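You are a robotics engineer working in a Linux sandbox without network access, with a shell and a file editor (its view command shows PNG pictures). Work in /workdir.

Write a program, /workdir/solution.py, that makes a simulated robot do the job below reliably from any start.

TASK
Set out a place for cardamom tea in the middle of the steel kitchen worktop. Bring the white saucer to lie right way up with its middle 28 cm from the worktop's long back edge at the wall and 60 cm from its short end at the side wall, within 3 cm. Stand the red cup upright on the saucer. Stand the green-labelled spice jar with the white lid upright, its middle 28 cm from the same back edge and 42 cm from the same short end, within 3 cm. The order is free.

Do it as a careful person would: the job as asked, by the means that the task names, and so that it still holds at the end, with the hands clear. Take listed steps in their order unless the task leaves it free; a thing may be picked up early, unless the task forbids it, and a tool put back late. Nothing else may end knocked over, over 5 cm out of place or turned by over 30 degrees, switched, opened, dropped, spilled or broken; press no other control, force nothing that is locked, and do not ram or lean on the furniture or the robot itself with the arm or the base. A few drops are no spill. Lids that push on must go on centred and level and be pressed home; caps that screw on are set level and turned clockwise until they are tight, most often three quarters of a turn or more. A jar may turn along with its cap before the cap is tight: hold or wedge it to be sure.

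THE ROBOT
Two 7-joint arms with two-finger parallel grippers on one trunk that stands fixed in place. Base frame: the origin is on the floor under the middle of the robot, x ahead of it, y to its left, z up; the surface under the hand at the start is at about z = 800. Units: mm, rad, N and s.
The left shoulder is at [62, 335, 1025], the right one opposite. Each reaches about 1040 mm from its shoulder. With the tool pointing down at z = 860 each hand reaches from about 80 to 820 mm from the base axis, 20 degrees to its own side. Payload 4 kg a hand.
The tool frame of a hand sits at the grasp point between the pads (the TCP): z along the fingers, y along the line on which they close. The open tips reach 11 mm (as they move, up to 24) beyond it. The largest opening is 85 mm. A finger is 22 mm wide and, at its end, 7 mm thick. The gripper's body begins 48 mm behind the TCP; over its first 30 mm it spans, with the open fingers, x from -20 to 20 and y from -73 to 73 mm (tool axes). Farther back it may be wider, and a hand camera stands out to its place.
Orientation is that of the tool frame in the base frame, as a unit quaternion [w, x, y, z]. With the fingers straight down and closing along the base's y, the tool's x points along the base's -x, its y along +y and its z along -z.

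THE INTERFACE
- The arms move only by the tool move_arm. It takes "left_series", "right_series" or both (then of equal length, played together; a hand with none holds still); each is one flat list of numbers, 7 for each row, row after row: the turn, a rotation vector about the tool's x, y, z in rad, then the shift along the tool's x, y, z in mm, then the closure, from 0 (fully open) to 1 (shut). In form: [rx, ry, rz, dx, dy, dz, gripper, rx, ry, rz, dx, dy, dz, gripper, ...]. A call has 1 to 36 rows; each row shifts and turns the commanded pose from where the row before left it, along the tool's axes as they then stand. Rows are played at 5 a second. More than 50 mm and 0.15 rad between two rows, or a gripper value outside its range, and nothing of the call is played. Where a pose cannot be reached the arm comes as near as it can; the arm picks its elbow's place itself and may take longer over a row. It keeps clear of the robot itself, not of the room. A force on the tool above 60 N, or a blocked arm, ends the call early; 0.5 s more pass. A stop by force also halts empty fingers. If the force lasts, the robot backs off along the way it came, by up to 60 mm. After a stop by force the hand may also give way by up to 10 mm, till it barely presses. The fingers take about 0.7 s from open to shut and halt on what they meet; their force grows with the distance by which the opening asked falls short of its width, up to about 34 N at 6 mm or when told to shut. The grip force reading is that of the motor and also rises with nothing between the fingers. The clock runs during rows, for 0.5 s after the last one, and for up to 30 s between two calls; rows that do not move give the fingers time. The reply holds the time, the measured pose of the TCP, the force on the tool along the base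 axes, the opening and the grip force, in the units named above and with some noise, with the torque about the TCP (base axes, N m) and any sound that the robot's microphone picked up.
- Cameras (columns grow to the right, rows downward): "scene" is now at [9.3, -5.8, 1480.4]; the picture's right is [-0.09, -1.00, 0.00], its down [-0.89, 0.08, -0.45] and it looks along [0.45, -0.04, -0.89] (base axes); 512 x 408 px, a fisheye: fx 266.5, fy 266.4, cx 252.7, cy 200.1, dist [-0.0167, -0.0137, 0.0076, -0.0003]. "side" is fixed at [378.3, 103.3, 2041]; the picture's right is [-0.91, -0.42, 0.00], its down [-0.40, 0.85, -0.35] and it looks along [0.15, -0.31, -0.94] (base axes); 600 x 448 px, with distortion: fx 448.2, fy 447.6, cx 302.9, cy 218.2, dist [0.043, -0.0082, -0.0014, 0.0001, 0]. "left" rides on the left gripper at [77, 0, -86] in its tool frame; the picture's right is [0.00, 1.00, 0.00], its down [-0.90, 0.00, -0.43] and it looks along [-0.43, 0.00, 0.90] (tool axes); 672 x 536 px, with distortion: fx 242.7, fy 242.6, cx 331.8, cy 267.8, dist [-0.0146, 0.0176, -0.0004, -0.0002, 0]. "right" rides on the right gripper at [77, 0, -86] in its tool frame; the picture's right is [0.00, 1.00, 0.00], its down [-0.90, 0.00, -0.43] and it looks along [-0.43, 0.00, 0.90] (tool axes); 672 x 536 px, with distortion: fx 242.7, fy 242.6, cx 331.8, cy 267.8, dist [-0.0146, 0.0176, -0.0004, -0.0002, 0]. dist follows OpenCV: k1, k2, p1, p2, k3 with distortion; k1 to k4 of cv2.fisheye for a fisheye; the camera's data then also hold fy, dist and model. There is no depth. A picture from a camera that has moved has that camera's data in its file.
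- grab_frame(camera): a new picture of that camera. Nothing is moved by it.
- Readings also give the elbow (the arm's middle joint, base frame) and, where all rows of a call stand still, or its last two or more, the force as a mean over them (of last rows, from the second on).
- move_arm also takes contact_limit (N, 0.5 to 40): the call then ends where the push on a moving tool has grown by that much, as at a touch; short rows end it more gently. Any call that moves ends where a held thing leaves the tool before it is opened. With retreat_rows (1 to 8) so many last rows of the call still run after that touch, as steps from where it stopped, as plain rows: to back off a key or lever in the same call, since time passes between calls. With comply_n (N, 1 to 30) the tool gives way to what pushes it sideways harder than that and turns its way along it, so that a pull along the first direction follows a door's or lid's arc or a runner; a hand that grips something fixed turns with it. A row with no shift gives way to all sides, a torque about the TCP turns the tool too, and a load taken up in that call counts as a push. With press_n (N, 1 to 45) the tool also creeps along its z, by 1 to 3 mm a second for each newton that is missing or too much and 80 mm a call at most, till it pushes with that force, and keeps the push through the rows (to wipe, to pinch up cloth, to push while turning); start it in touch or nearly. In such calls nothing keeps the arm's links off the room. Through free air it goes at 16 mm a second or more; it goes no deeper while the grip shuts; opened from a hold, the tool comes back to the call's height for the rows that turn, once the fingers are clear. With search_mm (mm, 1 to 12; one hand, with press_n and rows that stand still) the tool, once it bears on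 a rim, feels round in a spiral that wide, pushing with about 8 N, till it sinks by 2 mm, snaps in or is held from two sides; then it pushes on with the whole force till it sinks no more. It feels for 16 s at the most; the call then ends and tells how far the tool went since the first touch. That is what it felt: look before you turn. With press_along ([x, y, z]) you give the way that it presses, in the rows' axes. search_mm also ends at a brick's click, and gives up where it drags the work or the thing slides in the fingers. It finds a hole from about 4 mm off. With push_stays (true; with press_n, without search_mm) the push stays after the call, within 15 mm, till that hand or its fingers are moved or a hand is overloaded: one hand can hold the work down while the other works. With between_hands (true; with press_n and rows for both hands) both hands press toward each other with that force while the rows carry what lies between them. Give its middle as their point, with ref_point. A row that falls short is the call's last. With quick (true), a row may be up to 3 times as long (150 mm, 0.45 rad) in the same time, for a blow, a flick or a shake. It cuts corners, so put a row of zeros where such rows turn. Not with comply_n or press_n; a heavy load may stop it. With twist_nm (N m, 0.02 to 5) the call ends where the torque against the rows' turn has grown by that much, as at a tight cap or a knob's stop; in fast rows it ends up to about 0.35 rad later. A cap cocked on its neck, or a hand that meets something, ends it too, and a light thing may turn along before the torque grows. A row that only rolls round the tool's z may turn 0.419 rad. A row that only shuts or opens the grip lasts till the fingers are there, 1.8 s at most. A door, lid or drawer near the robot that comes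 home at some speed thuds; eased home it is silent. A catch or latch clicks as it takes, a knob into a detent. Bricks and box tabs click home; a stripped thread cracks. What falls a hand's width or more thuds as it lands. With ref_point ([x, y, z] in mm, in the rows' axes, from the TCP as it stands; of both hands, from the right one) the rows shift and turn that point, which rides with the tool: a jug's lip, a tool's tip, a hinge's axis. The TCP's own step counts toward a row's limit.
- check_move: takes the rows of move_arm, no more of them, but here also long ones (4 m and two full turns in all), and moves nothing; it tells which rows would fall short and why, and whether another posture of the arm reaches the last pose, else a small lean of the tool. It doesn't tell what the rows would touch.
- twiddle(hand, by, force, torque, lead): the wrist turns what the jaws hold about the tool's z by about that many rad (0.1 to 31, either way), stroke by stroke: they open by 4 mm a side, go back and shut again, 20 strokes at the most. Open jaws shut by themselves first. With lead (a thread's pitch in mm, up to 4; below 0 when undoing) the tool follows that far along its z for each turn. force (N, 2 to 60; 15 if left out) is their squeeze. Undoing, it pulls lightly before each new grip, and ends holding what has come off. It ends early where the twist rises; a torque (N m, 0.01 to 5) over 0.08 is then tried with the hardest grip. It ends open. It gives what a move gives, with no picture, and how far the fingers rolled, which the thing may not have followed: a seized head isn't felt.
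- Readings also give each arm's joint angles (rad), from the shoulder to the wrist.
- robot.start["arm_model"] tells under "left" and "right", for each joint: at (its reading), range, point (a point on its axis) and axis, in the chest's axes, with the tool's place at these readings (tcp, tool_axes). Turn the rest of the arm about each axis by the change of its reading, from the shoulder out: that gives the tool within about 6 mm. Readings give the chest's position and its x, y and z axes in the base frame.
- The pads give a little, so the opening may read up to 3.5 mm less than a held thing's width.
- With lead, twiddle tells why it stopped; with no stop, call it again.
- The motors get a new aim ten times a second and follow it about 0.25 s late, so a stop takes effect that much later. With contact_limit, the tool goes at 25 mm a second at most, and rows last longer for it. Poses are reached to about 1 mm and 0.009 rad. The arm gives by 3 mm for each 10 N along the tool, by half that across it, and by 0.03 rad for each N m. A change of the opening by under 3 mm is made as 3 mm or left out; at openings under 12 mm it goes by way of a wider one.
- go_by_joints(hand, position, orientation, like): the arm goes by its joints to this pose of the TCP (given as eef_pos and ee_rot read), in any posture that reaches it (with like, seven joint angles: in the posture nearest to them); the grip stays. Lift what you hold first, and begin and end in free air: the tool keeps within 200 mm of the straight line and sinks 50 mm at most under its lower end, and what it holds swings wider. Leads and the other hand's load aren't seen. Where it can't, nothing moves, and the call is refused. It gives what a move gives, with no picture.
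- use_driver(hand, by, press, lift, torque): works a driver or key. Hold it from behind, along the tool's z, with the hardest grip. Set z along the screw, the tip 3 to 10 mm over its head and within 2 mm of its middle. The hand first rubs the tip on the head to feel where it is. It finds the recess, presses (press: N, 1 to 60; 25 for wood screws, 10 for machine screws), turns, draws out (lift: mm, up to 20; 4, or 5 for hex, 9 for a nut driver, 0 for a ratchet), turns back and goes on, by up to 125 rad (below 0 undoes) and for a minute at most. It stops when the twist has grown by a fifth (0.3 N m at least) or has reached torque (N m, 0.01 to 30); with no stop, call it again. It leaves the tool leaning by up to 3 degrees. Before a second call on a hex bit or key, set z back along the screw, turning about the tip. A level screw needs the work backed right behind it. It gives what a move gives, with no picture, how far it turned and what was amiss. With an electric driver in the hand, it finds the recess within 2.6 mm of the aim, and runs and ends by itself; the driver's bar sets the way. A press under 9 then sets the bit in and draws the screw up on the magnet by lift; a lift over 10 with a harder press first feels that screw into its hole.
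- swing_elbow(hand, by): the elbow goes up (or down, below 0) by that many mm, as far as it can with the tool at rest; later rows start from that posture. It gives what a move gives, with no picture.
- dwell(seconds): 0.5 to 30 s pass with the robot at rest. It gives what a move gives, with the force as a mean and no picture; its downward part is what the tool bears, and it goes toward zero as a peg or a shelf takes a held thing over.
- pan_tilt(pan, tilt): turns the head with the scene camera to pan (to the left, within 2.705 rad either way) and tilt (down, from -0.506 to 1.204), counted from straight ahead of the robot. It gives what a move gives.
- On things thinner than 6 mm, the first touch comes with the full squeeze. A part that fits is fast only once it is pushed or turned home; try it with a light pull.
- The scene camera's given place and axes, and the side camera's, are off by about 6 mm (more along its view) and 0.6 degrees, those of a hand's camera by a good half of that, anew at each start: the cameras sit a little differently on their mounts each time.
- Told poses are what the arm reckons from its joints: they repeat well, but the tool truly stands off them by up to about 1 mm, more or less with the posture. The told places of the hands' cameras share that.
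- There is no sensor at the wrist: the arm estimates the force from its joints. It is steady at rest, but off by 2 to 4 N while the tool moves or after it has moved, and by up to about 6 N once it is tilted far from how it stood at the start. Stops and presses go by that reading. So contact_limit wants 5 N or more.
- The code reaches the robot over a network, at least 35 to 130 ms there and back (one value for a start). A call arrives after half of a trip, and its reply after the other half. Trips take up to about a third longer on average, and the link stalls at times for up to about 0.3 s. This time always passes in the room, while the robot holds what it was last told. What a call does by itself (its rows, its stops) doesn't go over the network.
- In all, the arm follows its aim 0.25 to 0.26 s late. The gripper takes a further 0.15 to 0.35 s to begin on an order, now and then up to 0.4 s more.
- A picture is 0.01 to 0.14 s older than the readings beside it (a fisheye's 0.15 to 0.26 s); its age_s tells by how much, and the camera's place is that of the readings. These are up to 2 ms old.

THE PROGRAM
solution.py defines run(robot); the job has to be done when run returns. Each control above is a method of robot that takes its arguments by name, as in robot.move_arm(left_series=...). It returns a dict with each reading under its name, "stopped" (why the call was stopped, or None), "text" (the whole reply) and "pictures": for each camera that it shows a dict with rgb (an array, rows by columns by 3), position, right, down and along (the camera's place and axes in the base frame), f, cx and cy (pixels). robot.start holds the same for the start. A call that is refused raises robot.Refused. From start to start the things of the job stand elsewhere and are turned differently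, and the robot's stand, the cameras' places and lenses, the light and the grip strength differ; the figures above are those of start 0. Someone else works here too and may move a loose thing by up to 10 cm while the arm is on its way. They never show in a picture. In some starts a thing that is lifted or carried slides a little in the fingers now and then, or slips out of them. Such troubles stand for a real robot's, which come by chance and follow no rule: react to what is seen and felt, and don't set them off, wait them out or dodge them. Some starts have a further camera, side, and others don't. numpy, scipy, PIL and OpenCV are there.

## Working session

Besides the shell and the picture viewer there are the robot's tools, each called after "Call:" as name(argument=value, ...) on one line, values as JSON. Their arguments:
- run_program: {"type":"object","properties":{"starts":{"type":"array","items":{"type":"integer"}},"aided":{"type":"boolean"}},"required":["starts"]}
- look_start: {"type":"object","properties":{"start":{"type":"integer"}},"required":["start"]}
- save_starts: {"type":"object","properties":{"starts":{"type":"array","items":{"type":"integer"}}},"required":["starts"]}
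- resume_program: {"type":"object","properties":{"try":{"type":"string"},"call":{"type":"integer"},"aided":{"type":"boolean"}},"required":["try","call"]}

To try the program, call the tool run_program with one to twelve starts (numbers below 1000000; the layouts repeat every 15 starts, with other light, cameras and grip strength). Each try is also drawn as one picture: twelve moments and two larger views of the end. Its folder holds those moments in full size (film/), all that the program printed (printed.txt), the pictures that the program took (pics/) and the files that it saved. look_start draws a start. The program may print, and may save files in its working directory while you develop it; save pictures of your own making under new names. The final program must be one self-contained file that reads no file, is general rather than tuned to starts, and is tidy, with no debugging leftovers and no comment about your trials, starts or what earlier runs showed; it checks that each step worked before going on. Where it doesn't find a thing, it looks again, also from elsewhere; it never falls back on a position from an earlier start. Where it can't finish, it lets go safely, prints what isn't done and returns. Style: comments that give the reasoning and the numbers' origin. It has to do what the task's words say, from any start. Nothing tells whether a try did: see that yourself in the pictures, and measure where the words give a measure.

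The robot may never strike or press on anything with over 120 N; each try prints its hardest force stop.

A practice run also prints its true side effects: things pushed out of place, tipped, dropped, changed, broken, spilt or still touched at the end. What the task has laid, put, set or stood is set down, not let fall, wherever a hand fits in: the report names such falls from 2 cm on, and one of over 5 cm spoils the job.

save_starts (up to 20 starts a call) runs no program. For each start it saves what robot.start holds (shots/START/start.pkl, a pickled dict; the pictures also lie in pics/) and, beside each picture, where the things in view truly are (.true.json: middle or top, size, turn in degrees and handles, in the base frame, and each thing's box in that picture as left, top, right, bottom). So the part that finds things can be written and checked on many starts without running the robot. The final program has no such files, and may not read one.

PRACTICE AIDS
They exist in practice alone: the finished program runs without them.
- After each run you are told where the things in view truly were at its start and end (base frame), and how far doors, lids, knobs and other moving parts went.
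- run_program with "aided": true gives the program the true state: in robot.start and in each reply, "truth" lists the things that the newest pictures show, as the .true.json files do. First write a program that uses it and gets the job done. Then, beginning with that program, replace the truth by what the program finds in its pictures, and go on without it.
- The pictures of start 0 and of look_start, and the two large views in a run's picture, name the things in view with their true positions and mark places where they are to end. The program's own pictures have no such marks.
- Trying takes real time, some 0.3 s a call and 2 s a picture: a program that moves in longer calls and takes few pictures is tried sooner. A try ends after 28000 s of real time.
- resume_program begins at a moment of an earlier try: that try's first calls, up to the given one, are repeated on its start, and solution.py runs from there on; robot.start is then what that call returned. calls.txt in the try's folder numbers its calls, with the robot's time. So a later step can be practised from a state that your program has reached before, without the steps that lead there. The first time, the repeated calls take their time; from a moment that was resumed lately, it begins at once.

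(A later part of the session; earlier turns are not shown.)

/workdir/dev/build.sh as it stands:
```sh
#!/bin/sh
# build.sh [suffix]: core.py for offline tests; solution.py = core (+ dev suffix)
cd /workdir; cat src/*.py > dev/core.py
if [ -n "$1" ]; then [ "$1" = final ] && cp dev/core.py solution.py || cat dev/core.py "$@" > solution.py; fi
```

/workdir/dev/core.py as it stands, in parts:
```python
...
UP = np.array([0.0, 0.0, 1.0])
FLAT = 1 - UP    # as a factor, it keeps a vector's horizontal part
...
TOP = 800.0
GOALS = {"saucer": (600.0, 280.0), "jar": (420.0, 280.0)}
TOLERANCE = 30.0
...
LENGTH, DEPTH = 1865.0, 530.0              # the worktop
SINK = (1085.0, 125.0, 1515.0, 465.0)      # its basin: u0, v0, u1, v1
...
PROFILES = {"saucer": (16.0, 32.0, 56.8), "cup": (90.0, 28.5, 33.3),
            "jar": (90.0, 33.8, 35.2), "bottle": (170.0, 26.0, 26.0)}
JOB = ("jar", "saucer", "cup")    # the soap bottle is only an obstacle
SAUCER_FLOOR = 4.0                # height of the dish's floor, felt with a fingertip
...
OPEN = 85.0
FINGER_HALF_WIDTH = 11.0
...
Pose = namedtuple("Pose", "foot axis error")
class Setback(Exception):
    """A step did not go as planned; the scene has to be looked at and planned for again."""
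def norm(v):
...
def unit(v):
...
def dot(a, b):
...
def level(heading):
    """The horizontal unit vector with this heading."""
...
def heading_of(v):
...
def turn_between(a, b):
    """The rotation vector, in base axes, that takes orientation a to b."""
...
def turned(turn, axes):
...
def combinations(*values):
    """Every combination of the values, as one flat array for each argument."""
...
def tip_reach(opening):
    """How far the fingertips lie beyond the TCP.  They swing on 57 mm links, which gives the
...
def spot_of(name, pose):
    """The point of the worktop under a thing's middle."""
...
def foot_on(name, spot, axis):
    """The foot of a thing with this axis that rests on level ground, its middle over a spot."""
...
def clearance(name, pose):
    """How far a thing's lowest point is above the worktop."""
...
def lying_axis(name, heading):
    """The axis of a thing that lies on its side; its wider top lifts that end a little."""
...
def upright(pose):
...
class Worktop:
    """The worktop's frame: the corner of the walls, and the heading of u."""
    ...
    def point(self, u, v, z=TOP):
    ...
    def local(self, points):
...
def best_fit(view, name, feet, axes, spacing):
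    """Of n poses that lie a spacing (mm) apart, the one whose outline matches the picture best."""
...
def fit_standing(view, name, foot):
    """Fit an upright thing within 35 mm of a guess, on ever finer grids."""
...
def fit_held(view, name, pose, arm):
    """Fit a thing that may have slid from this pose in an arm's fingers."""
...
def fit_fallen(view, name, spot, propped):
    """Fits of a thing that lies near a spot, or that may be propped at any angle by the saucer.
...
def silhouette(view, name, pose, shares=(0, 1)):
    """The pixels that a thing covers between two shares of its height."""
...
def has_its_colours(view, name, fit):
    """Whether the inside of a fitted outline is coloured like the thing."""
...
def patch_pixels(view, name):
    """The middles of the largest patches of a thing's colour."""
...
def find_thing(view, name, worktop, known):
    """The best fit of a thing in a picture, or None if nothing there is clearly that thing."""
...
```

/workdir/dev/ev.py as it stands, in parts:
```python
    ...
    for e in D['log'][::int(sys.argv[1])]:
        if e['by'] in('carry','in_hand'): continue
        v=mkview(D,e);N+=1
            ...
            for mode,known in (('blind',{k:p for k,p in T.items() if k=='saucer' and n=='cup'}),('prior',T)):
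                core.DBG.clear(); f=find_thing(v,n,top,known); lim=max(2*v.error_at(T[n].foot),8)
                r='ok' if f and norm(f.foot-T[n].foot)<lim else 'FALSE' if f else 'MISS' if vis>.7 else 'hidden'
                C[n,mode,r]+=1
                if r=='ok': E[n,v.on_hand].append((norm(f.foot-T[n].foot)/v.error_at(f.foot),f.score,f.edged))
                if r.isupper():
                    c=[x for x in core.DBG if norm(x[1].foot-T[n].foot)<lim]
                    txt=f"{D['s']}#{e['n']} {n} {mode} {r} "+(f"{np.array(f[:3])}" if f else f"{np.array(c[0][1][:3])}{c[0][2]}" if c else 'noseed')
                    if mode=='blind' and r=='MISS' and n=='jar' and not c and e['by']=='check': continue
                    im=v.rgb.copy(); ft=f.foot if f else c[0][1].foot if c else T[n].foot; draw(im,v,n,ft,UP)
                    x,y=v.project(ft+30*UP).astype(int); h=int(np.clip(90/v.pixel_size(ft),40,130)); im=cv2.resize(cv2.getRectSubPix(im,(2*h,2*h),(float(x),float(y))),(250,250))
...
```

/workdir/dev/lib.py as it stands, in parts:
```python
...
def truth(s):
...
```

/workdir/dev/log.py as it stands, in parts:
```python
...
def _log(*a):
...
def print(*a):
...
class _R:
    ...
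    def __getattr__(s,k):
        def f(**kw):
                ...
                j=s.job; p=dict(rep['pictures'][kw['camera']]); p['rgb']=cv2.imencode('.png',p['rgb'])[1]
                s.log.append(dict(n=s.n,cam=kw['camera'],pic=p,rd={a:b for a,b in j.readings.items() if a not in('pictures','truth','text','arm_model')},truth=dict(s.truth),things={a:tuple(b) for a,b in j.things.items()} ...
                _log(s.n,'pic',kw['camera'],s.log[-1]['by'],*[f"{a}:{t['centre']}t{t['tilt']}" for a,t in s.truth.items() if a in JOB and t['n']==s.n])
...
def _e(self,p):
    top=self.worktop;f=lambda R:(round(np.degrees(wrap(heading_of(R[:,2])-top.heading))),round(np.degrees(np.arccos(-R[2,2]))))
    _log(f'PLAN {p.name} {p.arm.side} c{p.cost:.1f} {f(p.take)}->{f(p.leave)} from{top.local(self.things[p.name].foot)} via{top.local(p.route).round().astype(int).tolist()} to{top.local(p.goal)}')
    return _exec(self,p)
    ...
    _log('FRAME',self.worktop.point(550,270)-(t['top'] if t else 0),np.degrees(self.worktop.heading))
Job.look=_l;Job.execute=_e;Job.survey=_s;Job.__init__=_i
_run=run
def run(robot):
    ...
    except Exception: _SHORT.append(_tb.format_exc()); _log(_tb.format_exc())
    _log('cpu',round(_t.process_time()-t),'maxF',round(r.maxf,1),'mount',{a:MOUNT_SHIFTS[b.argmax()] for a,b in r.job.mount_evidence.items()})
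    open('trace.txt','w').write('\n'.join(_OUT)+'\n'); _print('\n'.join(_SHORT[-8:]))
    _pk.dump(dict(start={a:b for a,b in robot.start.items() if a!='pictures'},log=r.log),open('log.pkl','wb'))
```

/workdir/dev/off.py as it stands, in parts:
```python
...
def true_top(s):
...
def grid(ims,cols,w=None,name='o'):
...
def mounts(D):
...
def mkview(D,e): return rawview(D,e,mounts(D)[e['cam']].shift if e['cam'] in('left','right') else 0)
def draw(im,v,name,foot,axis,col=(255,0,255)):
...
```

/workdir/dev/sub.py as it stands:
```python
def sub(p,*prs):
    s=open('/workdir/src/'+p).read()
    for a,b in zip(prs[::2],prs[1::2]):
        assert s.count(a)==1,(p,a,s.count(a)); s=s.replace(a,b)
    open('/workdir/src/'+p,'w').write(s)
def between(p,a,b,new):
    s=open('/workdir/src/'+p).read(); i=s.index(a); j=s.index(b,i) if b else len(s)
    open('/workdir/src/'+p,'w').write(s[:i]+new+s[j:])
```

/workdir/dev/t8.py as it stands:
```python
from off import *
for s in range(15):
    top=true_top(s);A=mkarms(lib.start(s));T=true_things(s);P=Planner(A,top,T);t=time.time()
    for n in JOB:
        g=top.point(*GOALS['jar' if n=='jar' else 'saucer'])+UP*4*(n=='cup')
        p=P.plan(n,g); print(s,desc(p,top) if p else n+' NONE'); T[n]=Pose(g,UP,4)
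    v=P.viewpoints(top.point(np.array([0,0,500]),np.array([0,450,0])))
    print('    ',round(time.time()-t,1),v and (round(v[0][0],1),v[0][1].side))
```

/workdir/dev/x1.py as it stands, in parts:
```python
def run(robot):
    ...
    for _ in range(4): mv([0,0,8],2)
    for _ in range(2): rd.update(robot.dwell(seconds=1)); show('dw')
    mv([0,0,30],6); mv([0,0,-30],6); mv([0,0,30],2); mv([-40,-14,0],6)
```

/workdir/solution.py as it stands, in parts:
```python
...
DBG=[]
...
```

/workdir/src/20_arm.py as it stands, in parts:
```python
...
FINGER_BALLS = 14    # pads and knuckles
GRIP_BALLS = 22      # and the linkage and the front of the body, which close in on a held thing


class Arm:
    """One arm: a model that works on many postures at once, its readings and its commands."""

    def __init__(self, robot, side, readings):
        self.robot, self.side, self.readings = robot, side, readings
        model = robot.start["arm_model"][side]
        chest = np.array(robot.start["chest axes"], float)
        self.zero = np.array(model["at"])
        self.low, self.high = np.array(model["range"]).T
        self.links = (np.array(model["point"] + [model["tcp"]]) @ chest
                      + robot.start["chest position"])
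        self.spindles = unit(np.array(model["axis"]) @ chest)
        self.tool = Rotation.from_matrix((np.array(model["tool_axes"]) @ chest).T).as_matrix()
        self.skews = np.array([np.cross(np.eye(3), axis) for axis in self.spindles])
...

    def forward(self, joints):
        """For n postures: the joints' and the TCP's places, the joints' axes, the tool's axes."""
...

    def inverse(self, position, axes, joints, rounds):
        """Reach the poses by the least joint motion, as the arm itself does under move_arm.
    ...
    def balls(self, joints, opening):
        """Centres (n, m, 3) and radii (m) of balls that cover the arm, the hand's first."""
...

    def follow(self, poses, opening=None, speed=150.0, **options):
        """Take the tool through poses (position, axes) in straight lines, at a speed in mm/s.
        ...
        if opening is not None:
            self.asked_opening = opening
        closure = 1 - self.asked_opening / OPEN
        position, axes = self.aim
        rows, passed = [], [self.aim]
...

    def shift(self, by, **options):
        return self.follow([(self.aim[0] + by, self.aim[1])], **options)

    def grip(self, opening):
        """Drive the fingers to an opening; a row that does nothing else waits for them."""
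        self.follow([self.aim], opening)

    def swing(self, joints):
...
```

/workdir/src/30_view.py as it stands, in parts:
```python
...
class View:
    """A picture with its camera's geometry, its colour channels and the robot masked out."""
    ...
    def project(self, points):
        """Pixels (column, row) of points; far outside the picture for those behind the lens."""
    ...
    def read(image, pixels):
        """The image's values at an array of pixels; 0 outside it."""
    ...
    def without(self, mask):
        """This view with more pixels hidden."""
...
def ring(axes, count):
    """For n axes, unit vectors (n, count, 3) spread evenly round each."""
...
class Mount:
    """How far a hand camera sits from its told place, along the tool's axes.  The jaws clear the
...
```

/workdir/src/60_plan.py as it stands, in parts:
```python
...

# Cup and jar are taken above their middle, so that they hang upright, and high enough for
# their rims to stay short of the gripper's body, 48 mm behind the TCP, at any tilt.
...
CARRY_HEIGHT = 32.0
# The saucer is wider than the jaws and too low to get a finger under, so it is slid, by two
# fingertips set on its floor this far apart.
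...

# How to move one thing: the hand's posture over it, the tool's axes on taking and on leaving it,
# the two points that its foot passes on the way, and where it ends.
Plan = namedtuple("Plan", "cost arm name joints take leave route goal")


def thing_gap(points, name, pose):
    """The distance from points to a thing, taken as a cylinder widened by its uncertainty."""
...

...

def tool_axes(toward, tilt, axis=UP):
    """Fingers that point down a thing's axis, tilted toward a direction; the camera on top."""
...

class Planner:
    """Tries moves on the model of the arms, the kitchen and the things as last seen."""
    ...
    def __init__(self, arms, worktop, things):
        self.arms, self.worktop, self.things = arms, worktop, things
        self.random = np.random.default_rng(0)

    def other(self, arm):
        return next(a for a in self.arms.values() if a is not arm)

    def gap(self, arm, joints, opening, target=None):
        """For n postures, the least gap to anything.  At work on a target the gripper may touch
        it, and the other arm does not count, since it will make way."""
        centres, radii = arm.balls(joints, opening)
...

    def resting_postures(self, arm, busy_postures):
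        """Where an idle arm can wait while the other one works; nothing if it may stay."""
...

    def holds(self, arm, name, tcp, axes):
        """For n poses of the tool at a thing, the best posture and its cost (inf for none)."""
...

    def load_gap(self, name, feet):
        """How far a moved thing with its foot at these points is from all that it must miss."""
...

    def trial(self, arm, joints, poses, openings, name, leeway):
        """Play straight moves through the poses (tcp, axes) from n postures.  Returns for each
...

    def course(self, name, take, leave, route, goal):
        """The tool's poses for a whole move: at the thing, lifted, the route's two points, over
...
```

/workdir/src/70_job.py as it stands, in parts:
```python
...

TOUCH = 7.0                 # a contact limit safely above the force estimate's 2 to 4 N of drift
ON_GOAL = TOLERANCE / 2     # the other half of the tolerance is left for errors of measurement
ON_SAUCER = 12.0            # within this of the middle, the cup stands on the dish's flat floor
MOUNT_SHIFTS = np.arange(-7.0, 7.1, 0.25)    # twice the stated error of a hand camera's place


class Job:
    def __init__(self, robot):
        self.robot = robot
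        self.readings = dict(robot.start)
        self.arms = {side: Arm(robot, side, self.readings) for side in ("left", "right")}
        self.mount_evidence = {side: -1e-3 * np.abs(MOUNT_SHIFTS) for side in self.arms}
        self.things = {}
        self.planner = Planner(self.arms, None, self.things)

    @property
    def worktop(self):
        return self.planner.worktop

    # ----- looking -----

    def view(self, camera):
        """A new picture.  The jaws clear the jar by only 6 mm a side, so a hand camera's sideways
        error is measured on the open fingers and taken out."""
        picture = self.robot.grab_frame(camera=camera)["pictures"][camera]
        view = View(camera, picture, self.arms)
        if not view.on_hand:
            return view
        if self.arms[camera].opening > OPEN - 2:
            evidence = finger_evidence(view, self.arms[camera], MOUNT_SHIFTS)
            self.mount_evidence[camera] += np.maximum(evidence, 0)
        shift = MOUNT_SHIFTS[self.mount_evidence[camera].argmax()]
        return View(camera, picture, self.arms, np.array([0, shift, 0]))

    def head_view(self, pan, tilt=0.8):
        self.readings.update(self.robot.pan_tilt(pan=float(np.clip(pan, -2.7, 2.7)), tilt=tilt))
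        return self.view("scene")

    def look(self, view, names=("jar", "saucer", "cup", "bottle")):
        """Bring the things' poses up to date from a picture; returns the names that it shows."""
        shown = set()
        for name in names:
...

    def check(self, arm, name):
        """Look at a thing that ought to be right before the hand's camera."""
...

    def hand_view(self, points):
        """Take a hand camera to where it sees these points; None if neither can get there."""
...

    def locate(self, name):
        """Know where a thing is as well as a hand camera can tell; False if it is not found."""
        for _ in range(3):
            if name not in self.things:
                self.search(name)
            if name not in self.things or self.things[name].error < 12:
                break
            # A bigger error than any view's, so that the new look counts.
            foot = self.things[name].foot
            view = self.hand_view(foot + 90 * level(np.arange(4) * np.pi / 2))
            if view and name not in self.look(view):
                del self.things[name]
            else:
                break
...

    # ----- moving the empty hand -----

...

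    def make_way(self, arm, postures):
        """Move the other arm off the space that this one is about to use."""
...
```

```bash
cd /workdir/dev; cat > e.py <<'E'
from sub import *
# ---- arm
sub('20_arm.py','''    def forward(self, joints):''','''    @property
    def holding(self):
        return self.opening > self.asked_opening + 3

    def forward(self, joints):''')
between('20_arm.py','    def follow(','    def shift(','''    def follow(self, poses, speed=100.0, **options):
        """Take the tool through poses (position, axes) in straight lines, at a speed in mm/s.
        Returns why the arm stopped short, or None."""
        steps = subdivide([self.aim, *poses], speed / 5)    # five rows a second
        rows = [[*(turn_between(axes, next_axes) @ axes), *((next_position - position) @ axes),
                 1 - self.asked_opening / OPEN]
                for (position, axes), (next_position, next_axes) in zip(steps, steps[1:])]
        for batch in np.array_split(np.array(rows), (len(rows) + 35) // 36):
            reply = self.robot.move_arm(**{f"{self.side}_series": batch.ravel().tolist()},
                                        **options)
            self.readings.update(reply)
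            if reply["stopped"]:
                self.aim = (self.position, self.axes)
                return reply["stopped"]
        self.aim = steps[-1]
        # At full stretch the arm may sag under a load until that touches the worktop.
        miss = self.aim[0] - self.position
        return "the arm fell short" if norm(miss * FLAT) > 12 or abs(miss[2]) > 30 else None

    def feel(self, position, axes, speed):
        """Move gently toward a pose; True if something was touched on the way.  The force
        estimate jumps as the arm starts, so a touch at the very start has to come twice."""
        start = self.position
        touched = self.follow([(position, axes)], speed, contact_limit=TOUCH)
        if touched and norm(self.position - start) < 4:
            touched = self.follow([(position, axes)], speed, contact_limit=TOUCH)
        return bool(touched)

''')
sub('20_arm.py','''    def shift(self, by, **options):
        return self.follow([(self.aim[0] + by, self.aim[1])], **options)
''','''    def shift(self, by, speed):
        return self.follow([(self.aim[0] + by, self.aim[1])], speed)
''','''        self.follow([self.aim], opening)
''','''        self.asked_opening = opening
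        self.follow([self.aim])
''','''which close in on a held thing

''','''which close in on a held thing
TOUCH = 7.0          # a contact limit safely above the force estimate's 2 to 4 N of drift


def subdivide(poses, step):
    """Poses (position, axes) at most a step apart on the straight lines through the given ones.
    A radian counts as 400 mm, which keeps turns as far below a row's limit as shifts."""
    steps = [poses[0]]
    for (position, axes), (next_position, next_axes) in zip(poses, poses[1:]):
        shift, turn = next_position - position, turn_between(axes, next_axes)
        count = int(max(norm(shift), 400 * norm(turn)) / step) + 1
        steps += [(position + share * shift, turned(share * turn, axes))
                  for share in np.arange(1, count + 1) / count]
    return steps

''')
# ---- planner
between('60_plan.py','# Cup and jar are taken above','# The saucer is wider','''# Things travel so low that one that slips lands while it is still between the pads.  The cup has
# to clear the saucer's 16 mm rim, even after sliding a little.
CARRY_HEIGHTS = {"saucer": 0.0, "jar": 20.0, "cup": 28.0}
''')
between('60_plan.py','# How to move one thing','def thing_gap','''# How to move one thing: the hand's posture over it, the tool's axes on taking and on leaving it,
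# the two spots that it passes over on the way, and the pose in which it ends.
Plan = namedtuple("Plan", "cost arm name joints take leave route goal")


''')
between('60_plan.py','def tool_axes','class Planner','''def tool_axes(toward, tilt, axis):
    """Fingers that point down a thing's axis, tilted toward a direction; the camera on top."""
    cosine, sine = np.cos(tilt)[..., None], np.sin(tilt)[..., None]
    x, z = toward * cosine + axis * sine, toward * sine - axis * cosine
    return np.stack([x, np.cross(z, x), z], -1)


def tcp_at(name, foot, axis, axes):
    """Where the TCP is when a tool with these axes has hold of a thing."""
    if name == "saucer":    # the fingertips' lower edges bear on the middle of the dish
        return (foot + SAUCER_FLOOR * UP - tip_reach(SLIDE_OPENING) * axes[..., 2]
                + FINGER_HALF_WIDTH * axes[..., 0])
    # Cup and jar are taken as near their middle as leaves 5 mm between the rim and the gripper's
    # body, 48 mm behind the TCP.  Tilted by over 65 degrees, the body passes beside the rim.
    height, _, radius = PROFILES[name]
    cosine = -dot(axes[..., 2], axis)[..., None]
    depth = (45 - radius * np.sqrt(np.abs(1 - cosine ** 2))) / np.maximum(np.abs(cosine), 0.01)
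    off_middle = np.sign(cosine) * np.maximum(height / 2 - depth, 0) * (np.abs(cosine) > 0.42)
    return foot + (height / 2 + off_middle) * axis - 2.0 * axes[..., 2]


def backed_off(tcp, axes, height=None):
    """The point at a height on the slanting line along which the hand comes and goes.  By default
    it is where the hand is above cup and jar and its camera sees a thing whole."""
    line = 75 * UP - 60 * axes[..., 2]
    height = 45 + line[..., 2] if height is None else height
    return tcp + line * ((TOP + height - tcp[..., 2]) / line[..., 2])[..., None]


''')
sub('60_plan.py','''        self.random = np.random.default_rng(0)

''','''        self.random = np.random.default_rng(0)
        self.failed = []    # plans that did not work out

    def imagine(self, name, pose):
        """A planner for the scene as it would be with one thing in another pose."""
        return Planner(self.arms, self.worktop, {**self.things, name: pose})

''')
between('60_plan.py','    def resting_postures','    def holds','''    def resting_postures(self, arm, centres, radii):
        """Where an arm can wait well clear of some balls; nothing if it may stay as it is."""
        postures = np.vstack([arm.joints, self.random_postures(arm, 0.0, 2.4, 1200)])
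        own_centres, own_radii = arm.balls(postures, OPEN)
        apart = (ball_gap(own_centres, centres, radii) - own_radii).min(1)
        if apart[0] > 110:
            return []
        cost = (tightness(apart, 300) + tightness(self.gap(arm, postures, OPEN), 110)
                + 0.3 * norm(postures - arm.joints))
        return postures[1:][np.argsort(cost[1:])[:4]]

''')
between('60_plan.py','    def load_gap','    def trial','''    def load_gap(self, name, spots, goal):
        """How far a thing that is on its way to a goal is, over these spots, from all that it must
        miss.  Only the cup passes over the saucer, to get onto it, or else a thing that is on it."""
        pose = self.things[name]
        height, _, radius = PROFILES[name]
        radius = radius if upright(pose) else np.hypot(radius, height / 2)
        u, v, _ = np.moveaxis(self.worktop.local(spots), -1, 0)
        # Clear of the walls, and with its middle well on the worktop in case it comes loose.
        gap = np.minimum(np.minimum(u, v) - radius, np.minimum(SINK[0] - u, DEPTH - v) - 25)
        ends = np.array([spot_of(name, pose), spot_of(name, goal)])
        for other, other_pose in self.things.items():
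            middle = other_pose.foot + PROFILES[other][0] / 2 * other_pose.axis
            if other != name and (other != "saucer" or norm(ends - middle).min() > PROFILES[other][2]):
                gap = np.minimum(gap, thing_gap(spots * FLAT + middle * UP, other, other_pose) - radius)
        return gap

    def route_costs(self, name, routes, goal):
        """The costs of n routes, each a pair of spots; inf for those that are not clear."""
        start, end = (spot_of(name, pose) + 0 * routes[:, 0] for pose in (self.things[name], goal))
        corners = [start, routes[:, 0], routes[:, 1], end]
        path = np.concatenate([np.linspace(a, b, 20) for a, b in zip(corners, corners[1:])])
        gaps = self.load_gap(name, path, goal)
        cost = (norm(np.diff(path, axis=0)).sum(0) / 150 + 3 * tightness(gaps, 35).mean(0)
                + tightness(np.maximum(gaps.min(0), 0), 25))
        # A thing may begin or end close to another, but gets no closer on the way.
        clear = (gaps[-1] > 3) & (gaps.min(0) > min(8, gaps[[0, -1]].min() - 2))
        return np.where(clear, cost, np.inf)

    def routes(self, name, goal):
        """The best few routes for a thing, straight or bowed, with their costs."""
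        start, end = spot_of(name, self.things[name]), spot_of(name, goal)
        aside = unit(np.cross(UP, end - start))
        shapes = [(shares, bow) for shares in ((0.33, 0.67), (0, 0.5), (0.5, 1), (0, 1))
                  for bow in (-240, -180, -120, -60, 60, 120, 180, 240)] + [((0.33, 0.67), 0)]
        routes = np.array([[start + share * (end - start) + bow * aside for share in shares]
                           for shares, bow in shapes])
        costs = self.route_costs(name, routes, goal)
        best = np.argsort(costs)[:min(7, np.isfinite(costs).sum())]
        return routes[best], costs[best]

''')
between('60_plan.py','    def course(',None,'''    def course(self, plan):
        """The tool's poses for a whole move: at the thing, lifted, over the route's two spots,
        over the goal, at the goal and withdrawn.  Works on one plan or on n in one."""
        _, _, name, _, take, leave, route, goal = plan
        pose = self.things[name]
        spots = np.array(np.broadcast_arrays(spot_of(name, pose), route[..., 0, :],
                                             route[..., 1, :], spot_of(name, goal)))
        # The turn is spread over the three legs, more of it on the longer ones.
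        gone = np.cumsum(norm(np.diff(spots, axis=0)) + 30, 0)
        turn = turn_between(take, leave)
        poses = [(tcp_at(name, pose.foot, pose.axis, take), take)]
        for spot, share in zip(spots, [0 * gone[0], *(gone / gone[-1])]):
            axes = turned(turn * share[..., None], take)
            axis = UP if name == "saucer" else dot(axes, (pose.axis @ take)[..., None, :])
            foot = foot_on(name, spot + CARRY_HEIGHTS[name] * UP, axis)
            poses.append((tcp_at(name, foot, axis, axes), axes))
        down = tcp_at(name, goal.foot, goal.axis, leave)
        return poses + [(down, leave), (backed_off(down, leave), leave)]

    def rehearse(self, plan, joints, leeway=0.0):
        """Trial of a plan (or of n plans in one) from these postures."""
        held = SLIDE_OPENING if plan.name == "saucer" else 2 * PROFILES[plan.name][2]
        loose = SLIDE_OPENING if plan.name == "saucer" else OPEN
        poses = self.course(plan)
        return self.trial(plan.arm, joints, poses, [loose] + [held] * (len(poses) - 2) + [loose],
                          plan.name, leeway)

    def plan(self, name, goal):
        """The best way, with either arm, to bring a thing to a goal pose; None if there is none."""
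        routes, route_costs = self.routes(name, goal)
        if not len(routes):
            return None
        plans = [self.plan_with(arm, name, goal, routes, route_costs) for arm in self.arms.values()]
        return min(filter(None, plans), key=lambda plan: plan.cost, default=None)

    def plan_with(self, arm, name, goal, routes, route_costs):
        pose = self.things[name]
        # Tilting the hand adds up to 300 mm of reach and keeps its camera off the walls.  At the
        # saucer the gripper's body would meet the rim beyond 60 degrees.  A fallen thing may be
        # taken from any side.
        tilts = (np.arange(10, 61 if name == "saucer" else 81, 10) if upright(pose)
                 else np.arange(-160, 161, 10))
        side, tilt = combinations(np.arange(24), np.radians(tilts))
        takes, leaves = (tool_axes(ring(end.axis[None], 24)[0, side], tilt, end.axis)
                         for end in (pose, goal))
        take_tcp = tcp_at(name, pose.foot, pose.axis, takes)
        joints, take_cost = self.holds(arm, name, take_tcp, takes)
        # At about 30 degrees from the vertical the camera looks straight down.
        take_cost += np.abs(np.arccos(-takes[:, 2, 2]) - 0.55) + 0.3 * norm(joints - arm.joints)
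        for failed in self.failed:
            take_cost += 2 * (failed.name == name) * (norm(turn_between(takes, failed.take)) < 0.3)
        leave_cost = self.imagine(name, goal).holds(
            arm, name, tcp_at(name, goal.foot, goal.axis, leaves), leaves)[1]
        # A held thing keeps its tilt to the tool; fingertips in a dish may roll.
        retilt = np.abs(tilt[:, None] - tilt)
        swing = np.arccos(np.clip(np.einsum("iab,jab", takes, leaves) / 2 - 0.5, -1, 1))
        cost = take_cost[:, None] + leave_cost + 0.4 * swing + 3 * retilt
        cost[(swing > 2.8) | ((retilt > 0) & (name != "saucer"))] = np.inf
        # The best pairs of holds are much alike, so some others are tried along with them.
        ranked = np.argsort(cost, axis=None)[:np.isfinite(cost).sum()]
        pairs = np.r_[ranked[:25], self.random.permutation(ranked[25:600])[:35]]
        if not len(pairs):
            return None
        pair, route = combinations(pairs, np.arange(len(routes)))
        take, leave = np.unravel_index(pair, cost.shape)
        over, miss = arm.inverse(backed_off(take_tcp[take], takes[take]), takes[take], joints[take], 8)
        many = Plan(0, arm, name, over, takes[take], leaves[leave], routes[route], goal)
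        total = self.rehearse(many, over)[0] + 0.5 * cost[take, leave] + route_costs[route]
        total[(miss > 1) | (self.gap(arm, over, OPEN, name) < 10)] = np.inf
        i = total.argmin()
        if np.isinf(total[i]):
            return None
        return Plan(total[i], arm, name, over[i], many.take[i], many.leave[i], many.route[i], goal)


''')
# ---- job
between('70_job.py','TOUCH = 7.0','class Job','''ON_GOAL = TOLERANCE / 2    # the other half of the tolerance is left for errors of measurement
ON_SAUCER = 9.0            # within this of the middle, the cup stands on the dish's flat floor
WELL_KNOWN = 12.0          # a hand camera tells a place better than this, other cameras do not
ROUGHLY = 20.0             # the error of a place that was only reckoned
# The arm stops 0.25 s late, so at this speed a thing that slips stays within the pads' width.
CARRY_SPEED = 40.0
# A load is looked at this often.  It leaves the cup's last stop just outside the saucer's rim.
LEG = 100.0


class Load:
    """A thing in the fingers, and how it sits in them."""

    def __init__(self, arm, name, pose, view):
        self.arm, self.name = arm, name
        self.foot, self.axis = np.array([pose.foot - arm.position, pose.axis]) @ arm.axes
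        # Later pictures are compared with this first one, so that the camera's errors cancel.
        self.slip = np.zeros(3)
        self.bias = self.offset(view)

    @property
    def pose(self):
        arm = self.arm
        return Pose(arm.position + arm.axes @ (self.foot + self.slip), arm.axes @ self.axis, ROUGHLY)

    def offset(self, view):
        return (fit_held(view, self.name, self.pose, self.arm).foot - self.pose.foot) @ self.arm.axes

    def look(self, view):
        self.slip = self.slip + self.offset(view) - self.bias

    def lower(self):
        """Let it down until it stands on something; returns how high above the worktop that is."""
        arm = self.arm
        below = arm.position[2] - clearance(self.name, self.pose) - 20
        arm.feel(arm.aim[0] * FLAT + below * UP, arm.aim[1], speed=12)
        return clearance(self.name, self.pose)


''')
sub('70_job.py','''        self.mount_evidence = {side: -1e-3 * np.abs(MOUNT_SHIFTS) for side in self.arms}
''','''        self.mounts = {side: Mount(arm) for side, arm in self.arms.items()}
        for side, mount in self.mounts.items():
            mount.refine(View(side, robot.start["pictures"][side], self.arms))
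''')
between('70_job.py','    def view(','    def head_view','''    def view(self, camera):
        picture = self.robot.grab_frame(camera=camera)["pictures"][camera]
        if camera not in self.arms:
            return View(camera, picture, self.arms)
        if self.arms[camera].opening > OPEN - 2:
            self.mounts[camera].refine(View(camera, picture, self.arms))
        return View(camera, picture, self.arms, self.mounts[camera].shift)

''')
between('70_job.py','    def check(','    def hand_view','''    def expect(self, view, name):
        """Look at a picture that ought to show a thing; its pose is forgotten if it does not."""
        if name not in self.look(view):
            self.things.pop(name, None)
        return name in self.things

''')
between('70_job.py','    def locate(','    # ----- moving the empty','''    def locate(self, name):
        """Find out where a thing is, as well as a hand camera can tell."""
        for _ in range(3):
            if name not in self.things:
                self.search(name)
            if name not in self.things or self.things[name].error < WELL_KNOWN:
                return
            spot = spot_of(name, self.things[name])
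            view = self.hand_view(spot + 100 * level(np.arange(4) * np.pi / 2))
            if view is None or self.expect(view, name):
                return

''')
between('70_job.py','    def make_way',None,'''    def keep_off(self, arm, centres, radii):
        """Take an arm well clear of some balls."""
        setback = None
        for posture in self.planner.resting_postures(arm, centres, radii):
            try:
                return self.go(arm, posture)
            except Setback as failure:
                setback = failure
        if setback:
            raise setback

    def make_way(self, arm, postures):
        """Move the other arm off the space that this one is about to use."""
        centres, radii = arm.balls(postures, OPEN)
        self.keep_off(self.planner.other(arm), centres.reshape(-1, 3), np.tile(radii, len(centres)))

    # ----- moving a thing -----

    def execute(self, plan):
        """Bring the hand over the thing, move it if all is still as planned for, and look again."""
        arm, name = plan.arm, plan.name
        planned_for = self.things[name]
        self.make_way(arm, self.planner.rehearse(plan, plan.joints[None])[1][0])
        self.go(arm, plan.joints)
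        self.confirm(plan, planned_for)
        try:
            # Someone may still move it, so look once more with the fingertips at the rim's height.
            hold, _ = self.planner.course(plan)[0]
            arm.follow([(backed_off(hold, plan.take, 115), plan.take)])
            self.confirm(plan, planned_for)
            (self.slide if name == "saucer" else self.carry)(plan)
        finally:
            arm.follow([(backed_off(*arm.aim), arm.aim[1])])
            if arm.asked_opening < OPEN:
                arm.grip(OPEN)
            self.expect(self.view(arm.side), name)

    def confirm(self, plan, planned_for):
        name = plan.name
        if not self.expect(self.view(plan.arm.side), name):
            raise Setback(f"the {name} is not to be seen")
        pose = self.things[name]
        if (norm(pose.foot - planned_for.foot) > 10 + planned_for.error
                or norm(pose.axis - planned_for.axis) > 0.12):
            raise Setback(f"the {name} is not where it was")
        if np.isinf(self.planner.rehearse(plan, plan.arm.joints[None], leeway=1.0)[0][0]):
            raise Setback(f"the arm's way with the {name} is no longer clear")
        self.confirm_route(plan)

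    def confirm_route(self, plan):
        if np.isinf(self.planner.route_costs(plan.name, plan.route[None], plan.goal)[0]):
            raise Setback(f"something is in the {plan.name}'s way")
        on_saucer = clearance(plan.name, plan.goal) > SAUCER_FLOOR / 2
        if on_saucer and norm(plan.goal.foot - self.goal("cup").foot) > ON_SAUCER:
            raise Setback("the saucer has moved")

    def slide(self, plan):
        """Set two fingertips in the saucer and draw it along the worktop."""
        arm, goal = plan.arm, plan.goal.foot
        course = self.planner.course(plan)
        floor, _ = course[0]
        arm.grip(SLIDE_OPENING)
        arm.follow([(floor + 22 * UP, plan.take)], speed=60)    # 10 mm above the rim
        touched = arm.feel(floor - 8 * UP, plan.take, speed=12)
        above = arm.position[2] - floor[2]
        if not touched or above > 5:
            raise Setback("the fingertips did not come down on the saucer's floor")
        # The arm gives 0.3 mm a newton, so a millimetre more is a press of about 3 N.
        press = (above - 1.0) * UP
        for tcp, axes in course[2:5]:
            stopped = arm.follow([(tcp + press, axes)], speed=60)
            foot = goal + (arm.position - tcp_at("saucer", goal, UP, axes)) * FLAT
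            self.things["saucer"] = Pose(foot, UP, ROUGHLY)
            self.look(self.view(arm.side))
            if stopped or norm(self.things["saucer"].foot - foot) > 45:
                raise Setback("the saucer did not follow the fingertips")
        # It trails the fingertips until they meet the dish's slope; draw it on by that much.
        for _ in range(3):
            pose = self.things["saucer"]
            if pose.error >= ROUGHLY or norm(goal - pose.foot) < 3:
                break
            arm.shift(goal - pose.foot, speed=30)
            self.things["saucer"] = Pose(goal, UP, ROUGHLY)
            self.look(self.view(arm.side))

    def carry(self, plan):
        """Take the cup or the jar, carry it, and set it down by touch.  After a mishap it is set
        down on the nearest level ground, to be taken afresh."""
        arm, name = plan.arm, plan.name
        course = self.planner.course(plan)
        if arm.feel(*course[0], speed=25):
            raise Setback(f"the hand met something on its way round the {name}")
        arm.grip(2 * PROFILES[name][1] - 7)    # 6 mm under its width gives the full force
        load = Load(arm, name, self.things[name], self.view(arm.side))
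        level_ground = course[1]
        try:
            if not arm.holding:
                raise Setback(f"the fingers missed the {name}")
            for leg in legs(course[1:5]):
                stopped = arm.follow(leg, CARRY_SPEED)
                self.watch(load)
                if not self.over_saucer(load):
                    level_ground = arm.aim
                if stopped or not arm.holding or norm(load.slip) > 10:
                    raise Setback(stopped or f"the {name} slipped")
                self.confirm_route(plan)
            if load.lower() > clearance(name, plan.goal) + 6:
                raise Setback(f"the {name} came down on something")
        except Setback:
            if arm.holding:
                if self.over_saucer(load):
                    rise = max(CARRY_HEIGHTS["cup"] - clearance(name, load.pose), 0) * UP
                    arm.shift(rise, CARRY_SPEED)
                    tcp, axes = level_ground
                    arm.follow([(tcp * FLAT + arm.aim[0] * UP, axes)], CARRY_SPEED)
                load.lower()
            raise
        finally:
            self.things[name] = load.pose
            arm.grip(OPEN)

    def watch(self, load):
        """See how the load sits in the fingers, and past it to the other things."""
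        view = self.view(load.arm.side)
        load.look(view)
        self.look(view.without(silhouette(view, load.name, load.pose)),
                  [name for name in JOB if name != load.name])

    def over_saucer(self, load):
        saucer = self.things.get("saucer")
        return saucer is not None and (norm(spot_of(load.name, load.pose) - saucer.foot)
                                       < PROFILES["saucer"][2] + PROFILES[load.name][2])

    # ----- deciding what to do -----

    def goal(self, name):
        if name == "cup":
            return Pose(self.things["saucer"].foot + SAUCER_FLOOR * UP, UP, 0.0)
        return Pose(self.worktop.point(*GOALS[name]), UP, 0.0)

    def done(self, name):
        pose = self.things.get(name)
        if pose is None or not upright(pose) or (name == "cup" and not self.done("saucer")):
            return False
        miss = norm((pose.foot - self.goal(name).foot) * FLAT)
        return miss < (ON_SAUCER if name == "cup" else ON_GOAL)

    def next_plan(self):
        """A move that brings a thing to its goal, else one that makes such a move possible."""
        ready = [name for name in JOB if name in self.things and not self.done(name)
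                 and (name != "cup" or self.done("saucer"))]
        plans = []
        for name in ready:
            plan = self.planner.plan(name, self.goal(name))
            if plan and plan.cost < 7:    # nothing in it is tight, so look no further
                return plan
            plans += [plan] if plan else []
        if plans or not ready:
            return min(plans, key=lambda plan: plan.cost, default=None)
        return self.side_step(ready)

    def side_step(self, ready):
        """A move to a free spot that gets a thing out of the way, or into better reach."""
        spots = self.worktop.point(*combinations(np.arange(200, 1000, 90), (200, 310, 420)))
        spots = spots[cdist(spots, [self.goal(name).foot for name in GOALS]).min(1) > 130]
        for name in sorted({"cup", "jar", *ready} & set(self.things), key=lambda n: (self.done(n), n)):
            pose = self.things[name]
            ways = norm(spots - spot_of(name, pose))
            free = (self.planner.load_gap(name, spots, pose) > 30) & (ways > 50)
            # Short ways first, and toward the robot, where the hands have the most freedom.
            nearest = spots[free][np.argsort((ways + 1.3 * norm(spots * FLAT))[free])[:6]]
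            ends = [(spot, UP) for spot in nearest]
            if not upright(pose):    # with its top away from the robot it is easily stood up
                ends += [(spot, lying_axis(name, heading_of(spot))) for spot in nearest]
            for spot, axis in ends:
                end = Pose(foot_on(name, spot, axis), axis, 0.0)
                plan = self.planner.plan(name, end)
                afterwards = self.planner.imagine(name, end)
                if plan and (not upright(pose)
                             or any(afterwards.plan(other, self.goal(other)) for other in ready)):
                    return plan
        return None

    def finished(self):
        """Whether everything is at its goal, also in pictures taken just now."""
        if all(map(self.done, JOB)):
            for name in JOB:
                self.things[name] = self.things[name]._replace(error=ROUGHLY)
            view = self.hand_view([self.goal(name).foot for name in GOALS])
            if view:
                self.look(view)
            for name in JOB:
                self.locate(name)
        return all(map(self.done, JOB))

    def work(self):
        self.survey()
        if "bottle" not in self.things:
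            self.search("bottle")
        baffled = 0
        for _ in range(24):    # three moves do it; the rest is for mishaps
            for name in JOB:
                self.locate(name)
            if self.finished() or baffled == 3:
                break
            plan = self.next_plan()
            if plan is None:    # perhaps something was mistaken, so look at everything again
                baffled += 1
                self.things.update({name: pose._replace(error=ROUGHLY)
                                    for name, pose in self.things.items() if name in JOB})
                continue
            try:
                self.execute(plan)
            except Setback as setback:
                print("Planning again:", setback)
                self.planner.failed.append(plan)
        middles = np.array([self.goal(name).foot + 45 * UP for name in GOALS])
        for arm in self.arms.values():
            self.keep_off(arm, middles, np.full(len(middles), 60.0))


def legs(poses):
    """A carry cut into the lift and then legs of equal length, counted from its end."""
    steps = subdivide(poses, CARRY_SPEED / 5)
    lengths = norm(np.diff([position for position, _ in steps], axis=0))
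    to_go = np.ceil((lengths.sum() - np.cumsum(lengths) + lengths) / LEG)
    return [steps[:1]] + [[step for step, leg in zip(steps[1:], to_go) if leg == number]
                          for number in np.unique(to_go)[::-1]]


def run(robot):
    job = Job(robot)
    try:
        job.work()
    except Setback as setback:
        print("Stopping:", setback)
    for name in JOB:
        if not job.done(name):
            print(f"Not done: the {name} is not in its place.")
''')
s=open('log.py').read()
s=s.replace(",ev={a:b.copy() for a,b in j.mount_evidence.items()}","").replace("to{top.local(p.goal)}","to{top.local(p.goal.foot)} ax{self.things[p.name].axis[2]:.1f}->{p.goal.axis[2]:.1f}").replace("{a:MOUNT_SHIFTS[b.argmax()] for a,b in r.job.mount_evidence.items()}","{a:b.shift for a,b in r.job.mounts.items()}").replace("top.local(p.route).round()","top.local(p.route)[:,:2].round()")
s=s.replace("Job.look=_l;","""_ll=Load.look;_lw=Load.lower
def _l2(self,v): _ll(self,v); _log('   slip',self.arm.axes@self.slip,'err',self.pose.foot+45*self.pose.axis-self.arm.robot.truth[self.name]['centre'])
def _l3(self): r=_lw(self); _log('   lowered',round(r,1)); return r
Load.look=_l2;Load.lower=_l3
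Job.look=_l;""")
s=s.replace("    open('trace.txt'","""    try:
        c=r.truth['kitchen counter'];w=Worktop((0,0),np.radians(c['yaw'])+np.pi,0);e=lambda n:w.local(np.array(r.truth[n]['centre'])-c['top'])[:2]+(550,270)
        print('END',*[f'{n} {norm(e(n)-GOALS[n]):.0f}' for n in GOALS],f"cup {norm(e('cup')-e('saucer')):.0f}",'tilt',[r.truth[n]['tilt'] for n in JOB],'F',round(r.maxf))
    except Exception as x: print(repr(x))
    open('trace.txt'""").replace("[:170]","[:90]")
open('log.py','w').write(s)
s=open('ev.py').read()
s=s.replace("core.DBG.clear(); ","").replace("c=[x for x in core.DBG if norm(x[1].foot-T[n].foot)<lim]","c=fit_standing(v,n,T[n].foot);c=[(n,c,has_its_colours(v,n,c))]").replace("('carry','in_hand')","('carry','watch')").replace("n=='jar' and not c and e['by']=='check'","n in('jar','bottle')").replace("f and norm(f.foot-T[n].foot)<lim else","f and norm(f.foot-T[n].foot)<lim and upright(f) else 'LYING' if f and not upright(f) else").replace("draw(im,v,n,ft,UP)","draw(im,v,n,ft,f.axis if f else UP)").replace("if r.isupper():","if r.isupper() and (n,mode,r)!=('saucer','blind','FALSE'):")
open('ev.py','w').write(s)
E
python e.py; ./build.sh; python ev.py 2 ../runs/005*
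```

```text
166 142
saucer {('blind', 'FALSE'): 6, ('blind', 'MISS'): 2, ('blind', 'ok'): 112, ('prior', 'ok'): 127}
cup {('blind', 'ok'): 79, ('prior', 'ok'): 85}
jar {('blind', 'MISS'): 19, ('blind', 'ok'): 48, ('prior', 'ok'): 86}
bottle {('blind', 'MISS'): 8, ('blind', 'ok'): 59, ('prior', 'MISS'): 1, ('prior', 'ok'): 75}
('bottle', False) err/σ [0.37 0.59 0.6 ] score [0.39 0.54 0.9 ] edged [0.66 0.68 0.76]
('bottle', True) err/σ [0.7  1.16 1.32] score [0.44 0.55 0.81] edged [0.66 0.81 0.92]
('cup', False) err/σ [0.21 0.57 0.75] score [0.54 0.74 1.17] edged [0.8  0.86 1.  ]
('cup', True) err/σ [0.44 0.97 1.67] score [0.45 0.82 1.1 ] edged [0.86 0.91 0.97]
('jar', False) err/σ [0.35 0.64 0.68] score [0.44 0.5  0.77] edged [0.66 0.7  0.76]
('jar', True) err/σ [0.35 0.67 0.9 ] score [0.35 0.47 0.88] edged [0.77 0.85 0.97]
('saucer', False) err/σ [0.22 0.56 0.72] score [0.6  0.85 1.09] edged [0.89 0.95 1.  ]
('saucer', True) err/σ [0.42 0.81 1.36] score [0.41 0.59 1.01] edged [0.77 0.86 0.98]
```

```bash
cd /workdir/dev; cat > e.py <<'E'
from sub import *
sub('20_arm.py','''        touched = self.follow([(position, axes)], speed, contact_limit=TOUCH)
        if touched and norm(self.position - start) < 4:
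            touched = self.follow([(position, axes)], speed, contact_limit=TOUCH)
        return bool(touched)
''','''        for _ in range(2):
            if not self.follow([(position, axes)], speed, contact_limit=TOUCH):
                return False
            self.aim = (self.position, axes)    # a touch leaves the commanded axes as they were
            if norm(self.position - start) > 4:
                break
        return True
''')
E
python e.py; ./build.sh; cat > t17.py <<'E'
from off import *
D=load('005_start44');top=true_top(44)
for e in D['log']:
    t=e['truth']['jar']
    if t['tilt']<5 or e['n']%2: continue
    v=mkview(D,e);f=find_thing(v,'jar',top,{})
    print(e['n'],e['cam'],f and (np.array(f[:3]),(f.foot+45*f.axis-t['centre']).round(),round(np.degrees(heading_of(f.axis)))),end='; ')
E
python t17.py; sed -i 's/P.plan(n,g)/P.plan(n,Pose(g,UP,0))/; /viewpoints/d; /time.time()-t/d' t8.py;  python t8.py | sed 's/via.*//' | paste - - -
```

```text
38 right (array([0.59, 0.87, 0.94]), array([-0., -1., -2.]), 45); 42 scene None; 56 left None; 58 left None; 72 left (array([0.6 , 1.  , 0.86]), array([ 1., -1., -2.]), 45); 74 scene (array([0.57, 0.72, 0.77]), array([ 6.,  3., -2.]), 37); 84 right (array([0.77, 1.  , 0.84]), array([-7.,  2., -2.]), 44); 86 right None; 88 right None; 90 right None; 92 right None; 94 right None; 96 right None; 98 right None; 100 right (array([0.44, 1.  , 0.81]), array([ 1.,  1., -2.]), 46); 102 right None; 108 side (array([0.86, 1.  , 0.82]), array([ 5., -3., -2.]), 43); 110 right (array([0.79, 1.  , 0.86]), array([-4.,  7., -2.]), 44); 112 right (array([0.82, 1.  , 0.9 ]), array([-2.,  5., -2.]), 45); 114 right (array([0.39, 0.57, 0.87]), array([-6.,  4., -2.]), 42); 0 jar right c6.4 (-168, 50)->(-168, 50) 	0 saucer right c2.9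 (-63, 30)->(-78, 30) 	0 cup right c5.1 (177, 30)->(-138, 30) 
1 jar right c2.6 (-123, 30)->(-108, 30) 	1 saucer right c2.5 (-78, 20)->(-93, 20) 	1 cup right c3.1 (-168, 30)->(-138, 30) 
2 jar left c1.5 (-153, 30)->(-138, 30) 	2 saucer left c3.7 (12, 30)->(-78, 30) 	2 cup left c2.3 (-153, 30)->(-138, 30) 
3 jar right c1.5 (-123, 30)->(-108, 30) 	3 saucer right c2.8 (-78, 20)->(-93, 20) 	3 cup right c2.8 (-168, 30)->(-168, 30) 
4 jar right c4.4 (-168, 40)->(-153, 40) 	4 saucer right c1.9 (-78, 20)->(-78, 20) 	4 cup right c4.4 (-108, 30)->(-93, 30) 
5 jar left c2.7 (-153, 30)->(-153, 30) 	5 saucer left c4.3 (-3, 30)->(-63, 30) 	5 cup left c2.5 (-78, 30)->(-108, 30) 
6 jar right c3.2 (-123, 70)->(-108, 70) 	6 saucer left c5.9 (-33, 40)->(-123, 20) 	6 cup left c2.1 (-153, 40)->(-138, 40) 
7 jar right c12.7 (-168, 40)->(-18, 40) 	7 saucer left c2.3 (-138, 40)->(-138, 40) 	7 cup left c2.5 (-138, 50)->(-138, 50) 
8 jar right c4.5 (-123, 30)->(-123, 30) 	8 saucer right c2.4 (-63, 30)->(-78, 30) 	8 cup right c4.9 (-63, 30)->(-63, 30) 
9 jar right c4.3 (177, 40)->(-138, 40) 	9 saucer right c3.1 (-63, 20)->(-78, 20) 	9 cup right c4.5 (-123, 30)->(-93, 30) 
10 jar NONE	10 saucer left c2.5 (-138, 30)->(-138, 30) 	10 cup right c10.2 (-93, 50)->(-93, 50) 
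11 jar right c1.7 (-123, 30)->(-123, 30) 	11 saucer right c3.7 (-108, 20)->(-108, 20) 	11 cup right c2.5 (-123, 30)->(-108, 30) 
12 jar right c3.1 (-108, 70)->(-108, 70) 	12 saucer left c4.1 (-93, 20)->(-138, 20) 	12 cup left c2.2 (-138, 40)->(-138, 40) 
13 jar right c3.2 (-123, 30)->(-93, 30) 	13 saucer right c3.1 (-63, 30)->(-78, 30) 	13 cup left c2.4 (-138, 40)->(-138, 40) 
14 jar right c3.3 (-123, 70)->(-108, 70) 	14 saucer left c5.8 (-33, 40)->(-93, 40) 	14 cup right c2.7 (-93, 50)->(-93, 50) 
```

```bash
cd /workdir/dev; cat > t17.py <<'E'
from off import *
D=load('005_start44');top=true_top(44);ims=[]
for e in D['log']:
    t=e['truth']['jar']
    if t['tilt']<5: continue
    v=mkview(D,e);ax=lying_axis('jar',np.radians(44.));ft=np.array(t['centre'])-45*ax-2*UP;g=best_fit(v,'jar',ft,ax,1)
    if g.in_sight>.6 and not find_thing(v,'jar',top,{}):
        F=fit_fallen(v,'jar',spot_of('jar',g),False);print(e['n'],[(np.array(f[:3]),bool(has_its_colours(v,'jar',f))) for f in F],[(v.locate(p,845)-t['centre'])[:2].round() for p in patch_pixels(v,'jar')])
        im=v.rgb.copy();draw(im,v,'jar',F[0].foot,F[0].axis);ims.append(cv2.resize(cv2.getRectSubPix(im,(120,120),tuple(v.project(np.array(t['centre'])))),(240,240)))
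if ims: grid(ims[:6],6)
E
python t17.py; ./build.sh dev/log.py
```

```text
42 [(array([0.62, 0.7 , 0.7 ]), False), (array([0.64, 0.7 , 0.71]), True)] [array([-37.,  -5.])]
86 [(array([0.58, 0.75, 0.8 ]), False), (array([0.56, 0.75, 0.81]), True)] [array([-47.,  12.])]
98 [(array([0.55, 0.81, 0.77]), True), (array([0.55, 0.8 , 0.8 ]), False)] [array([-29.,  14.])]
102 [(array([0.53, 0.84, 0.7 ]), True), (array([0.49, 0.86, 0.56]), False)] [array([-7.,  6.]), array([-72.,  39.])]
```

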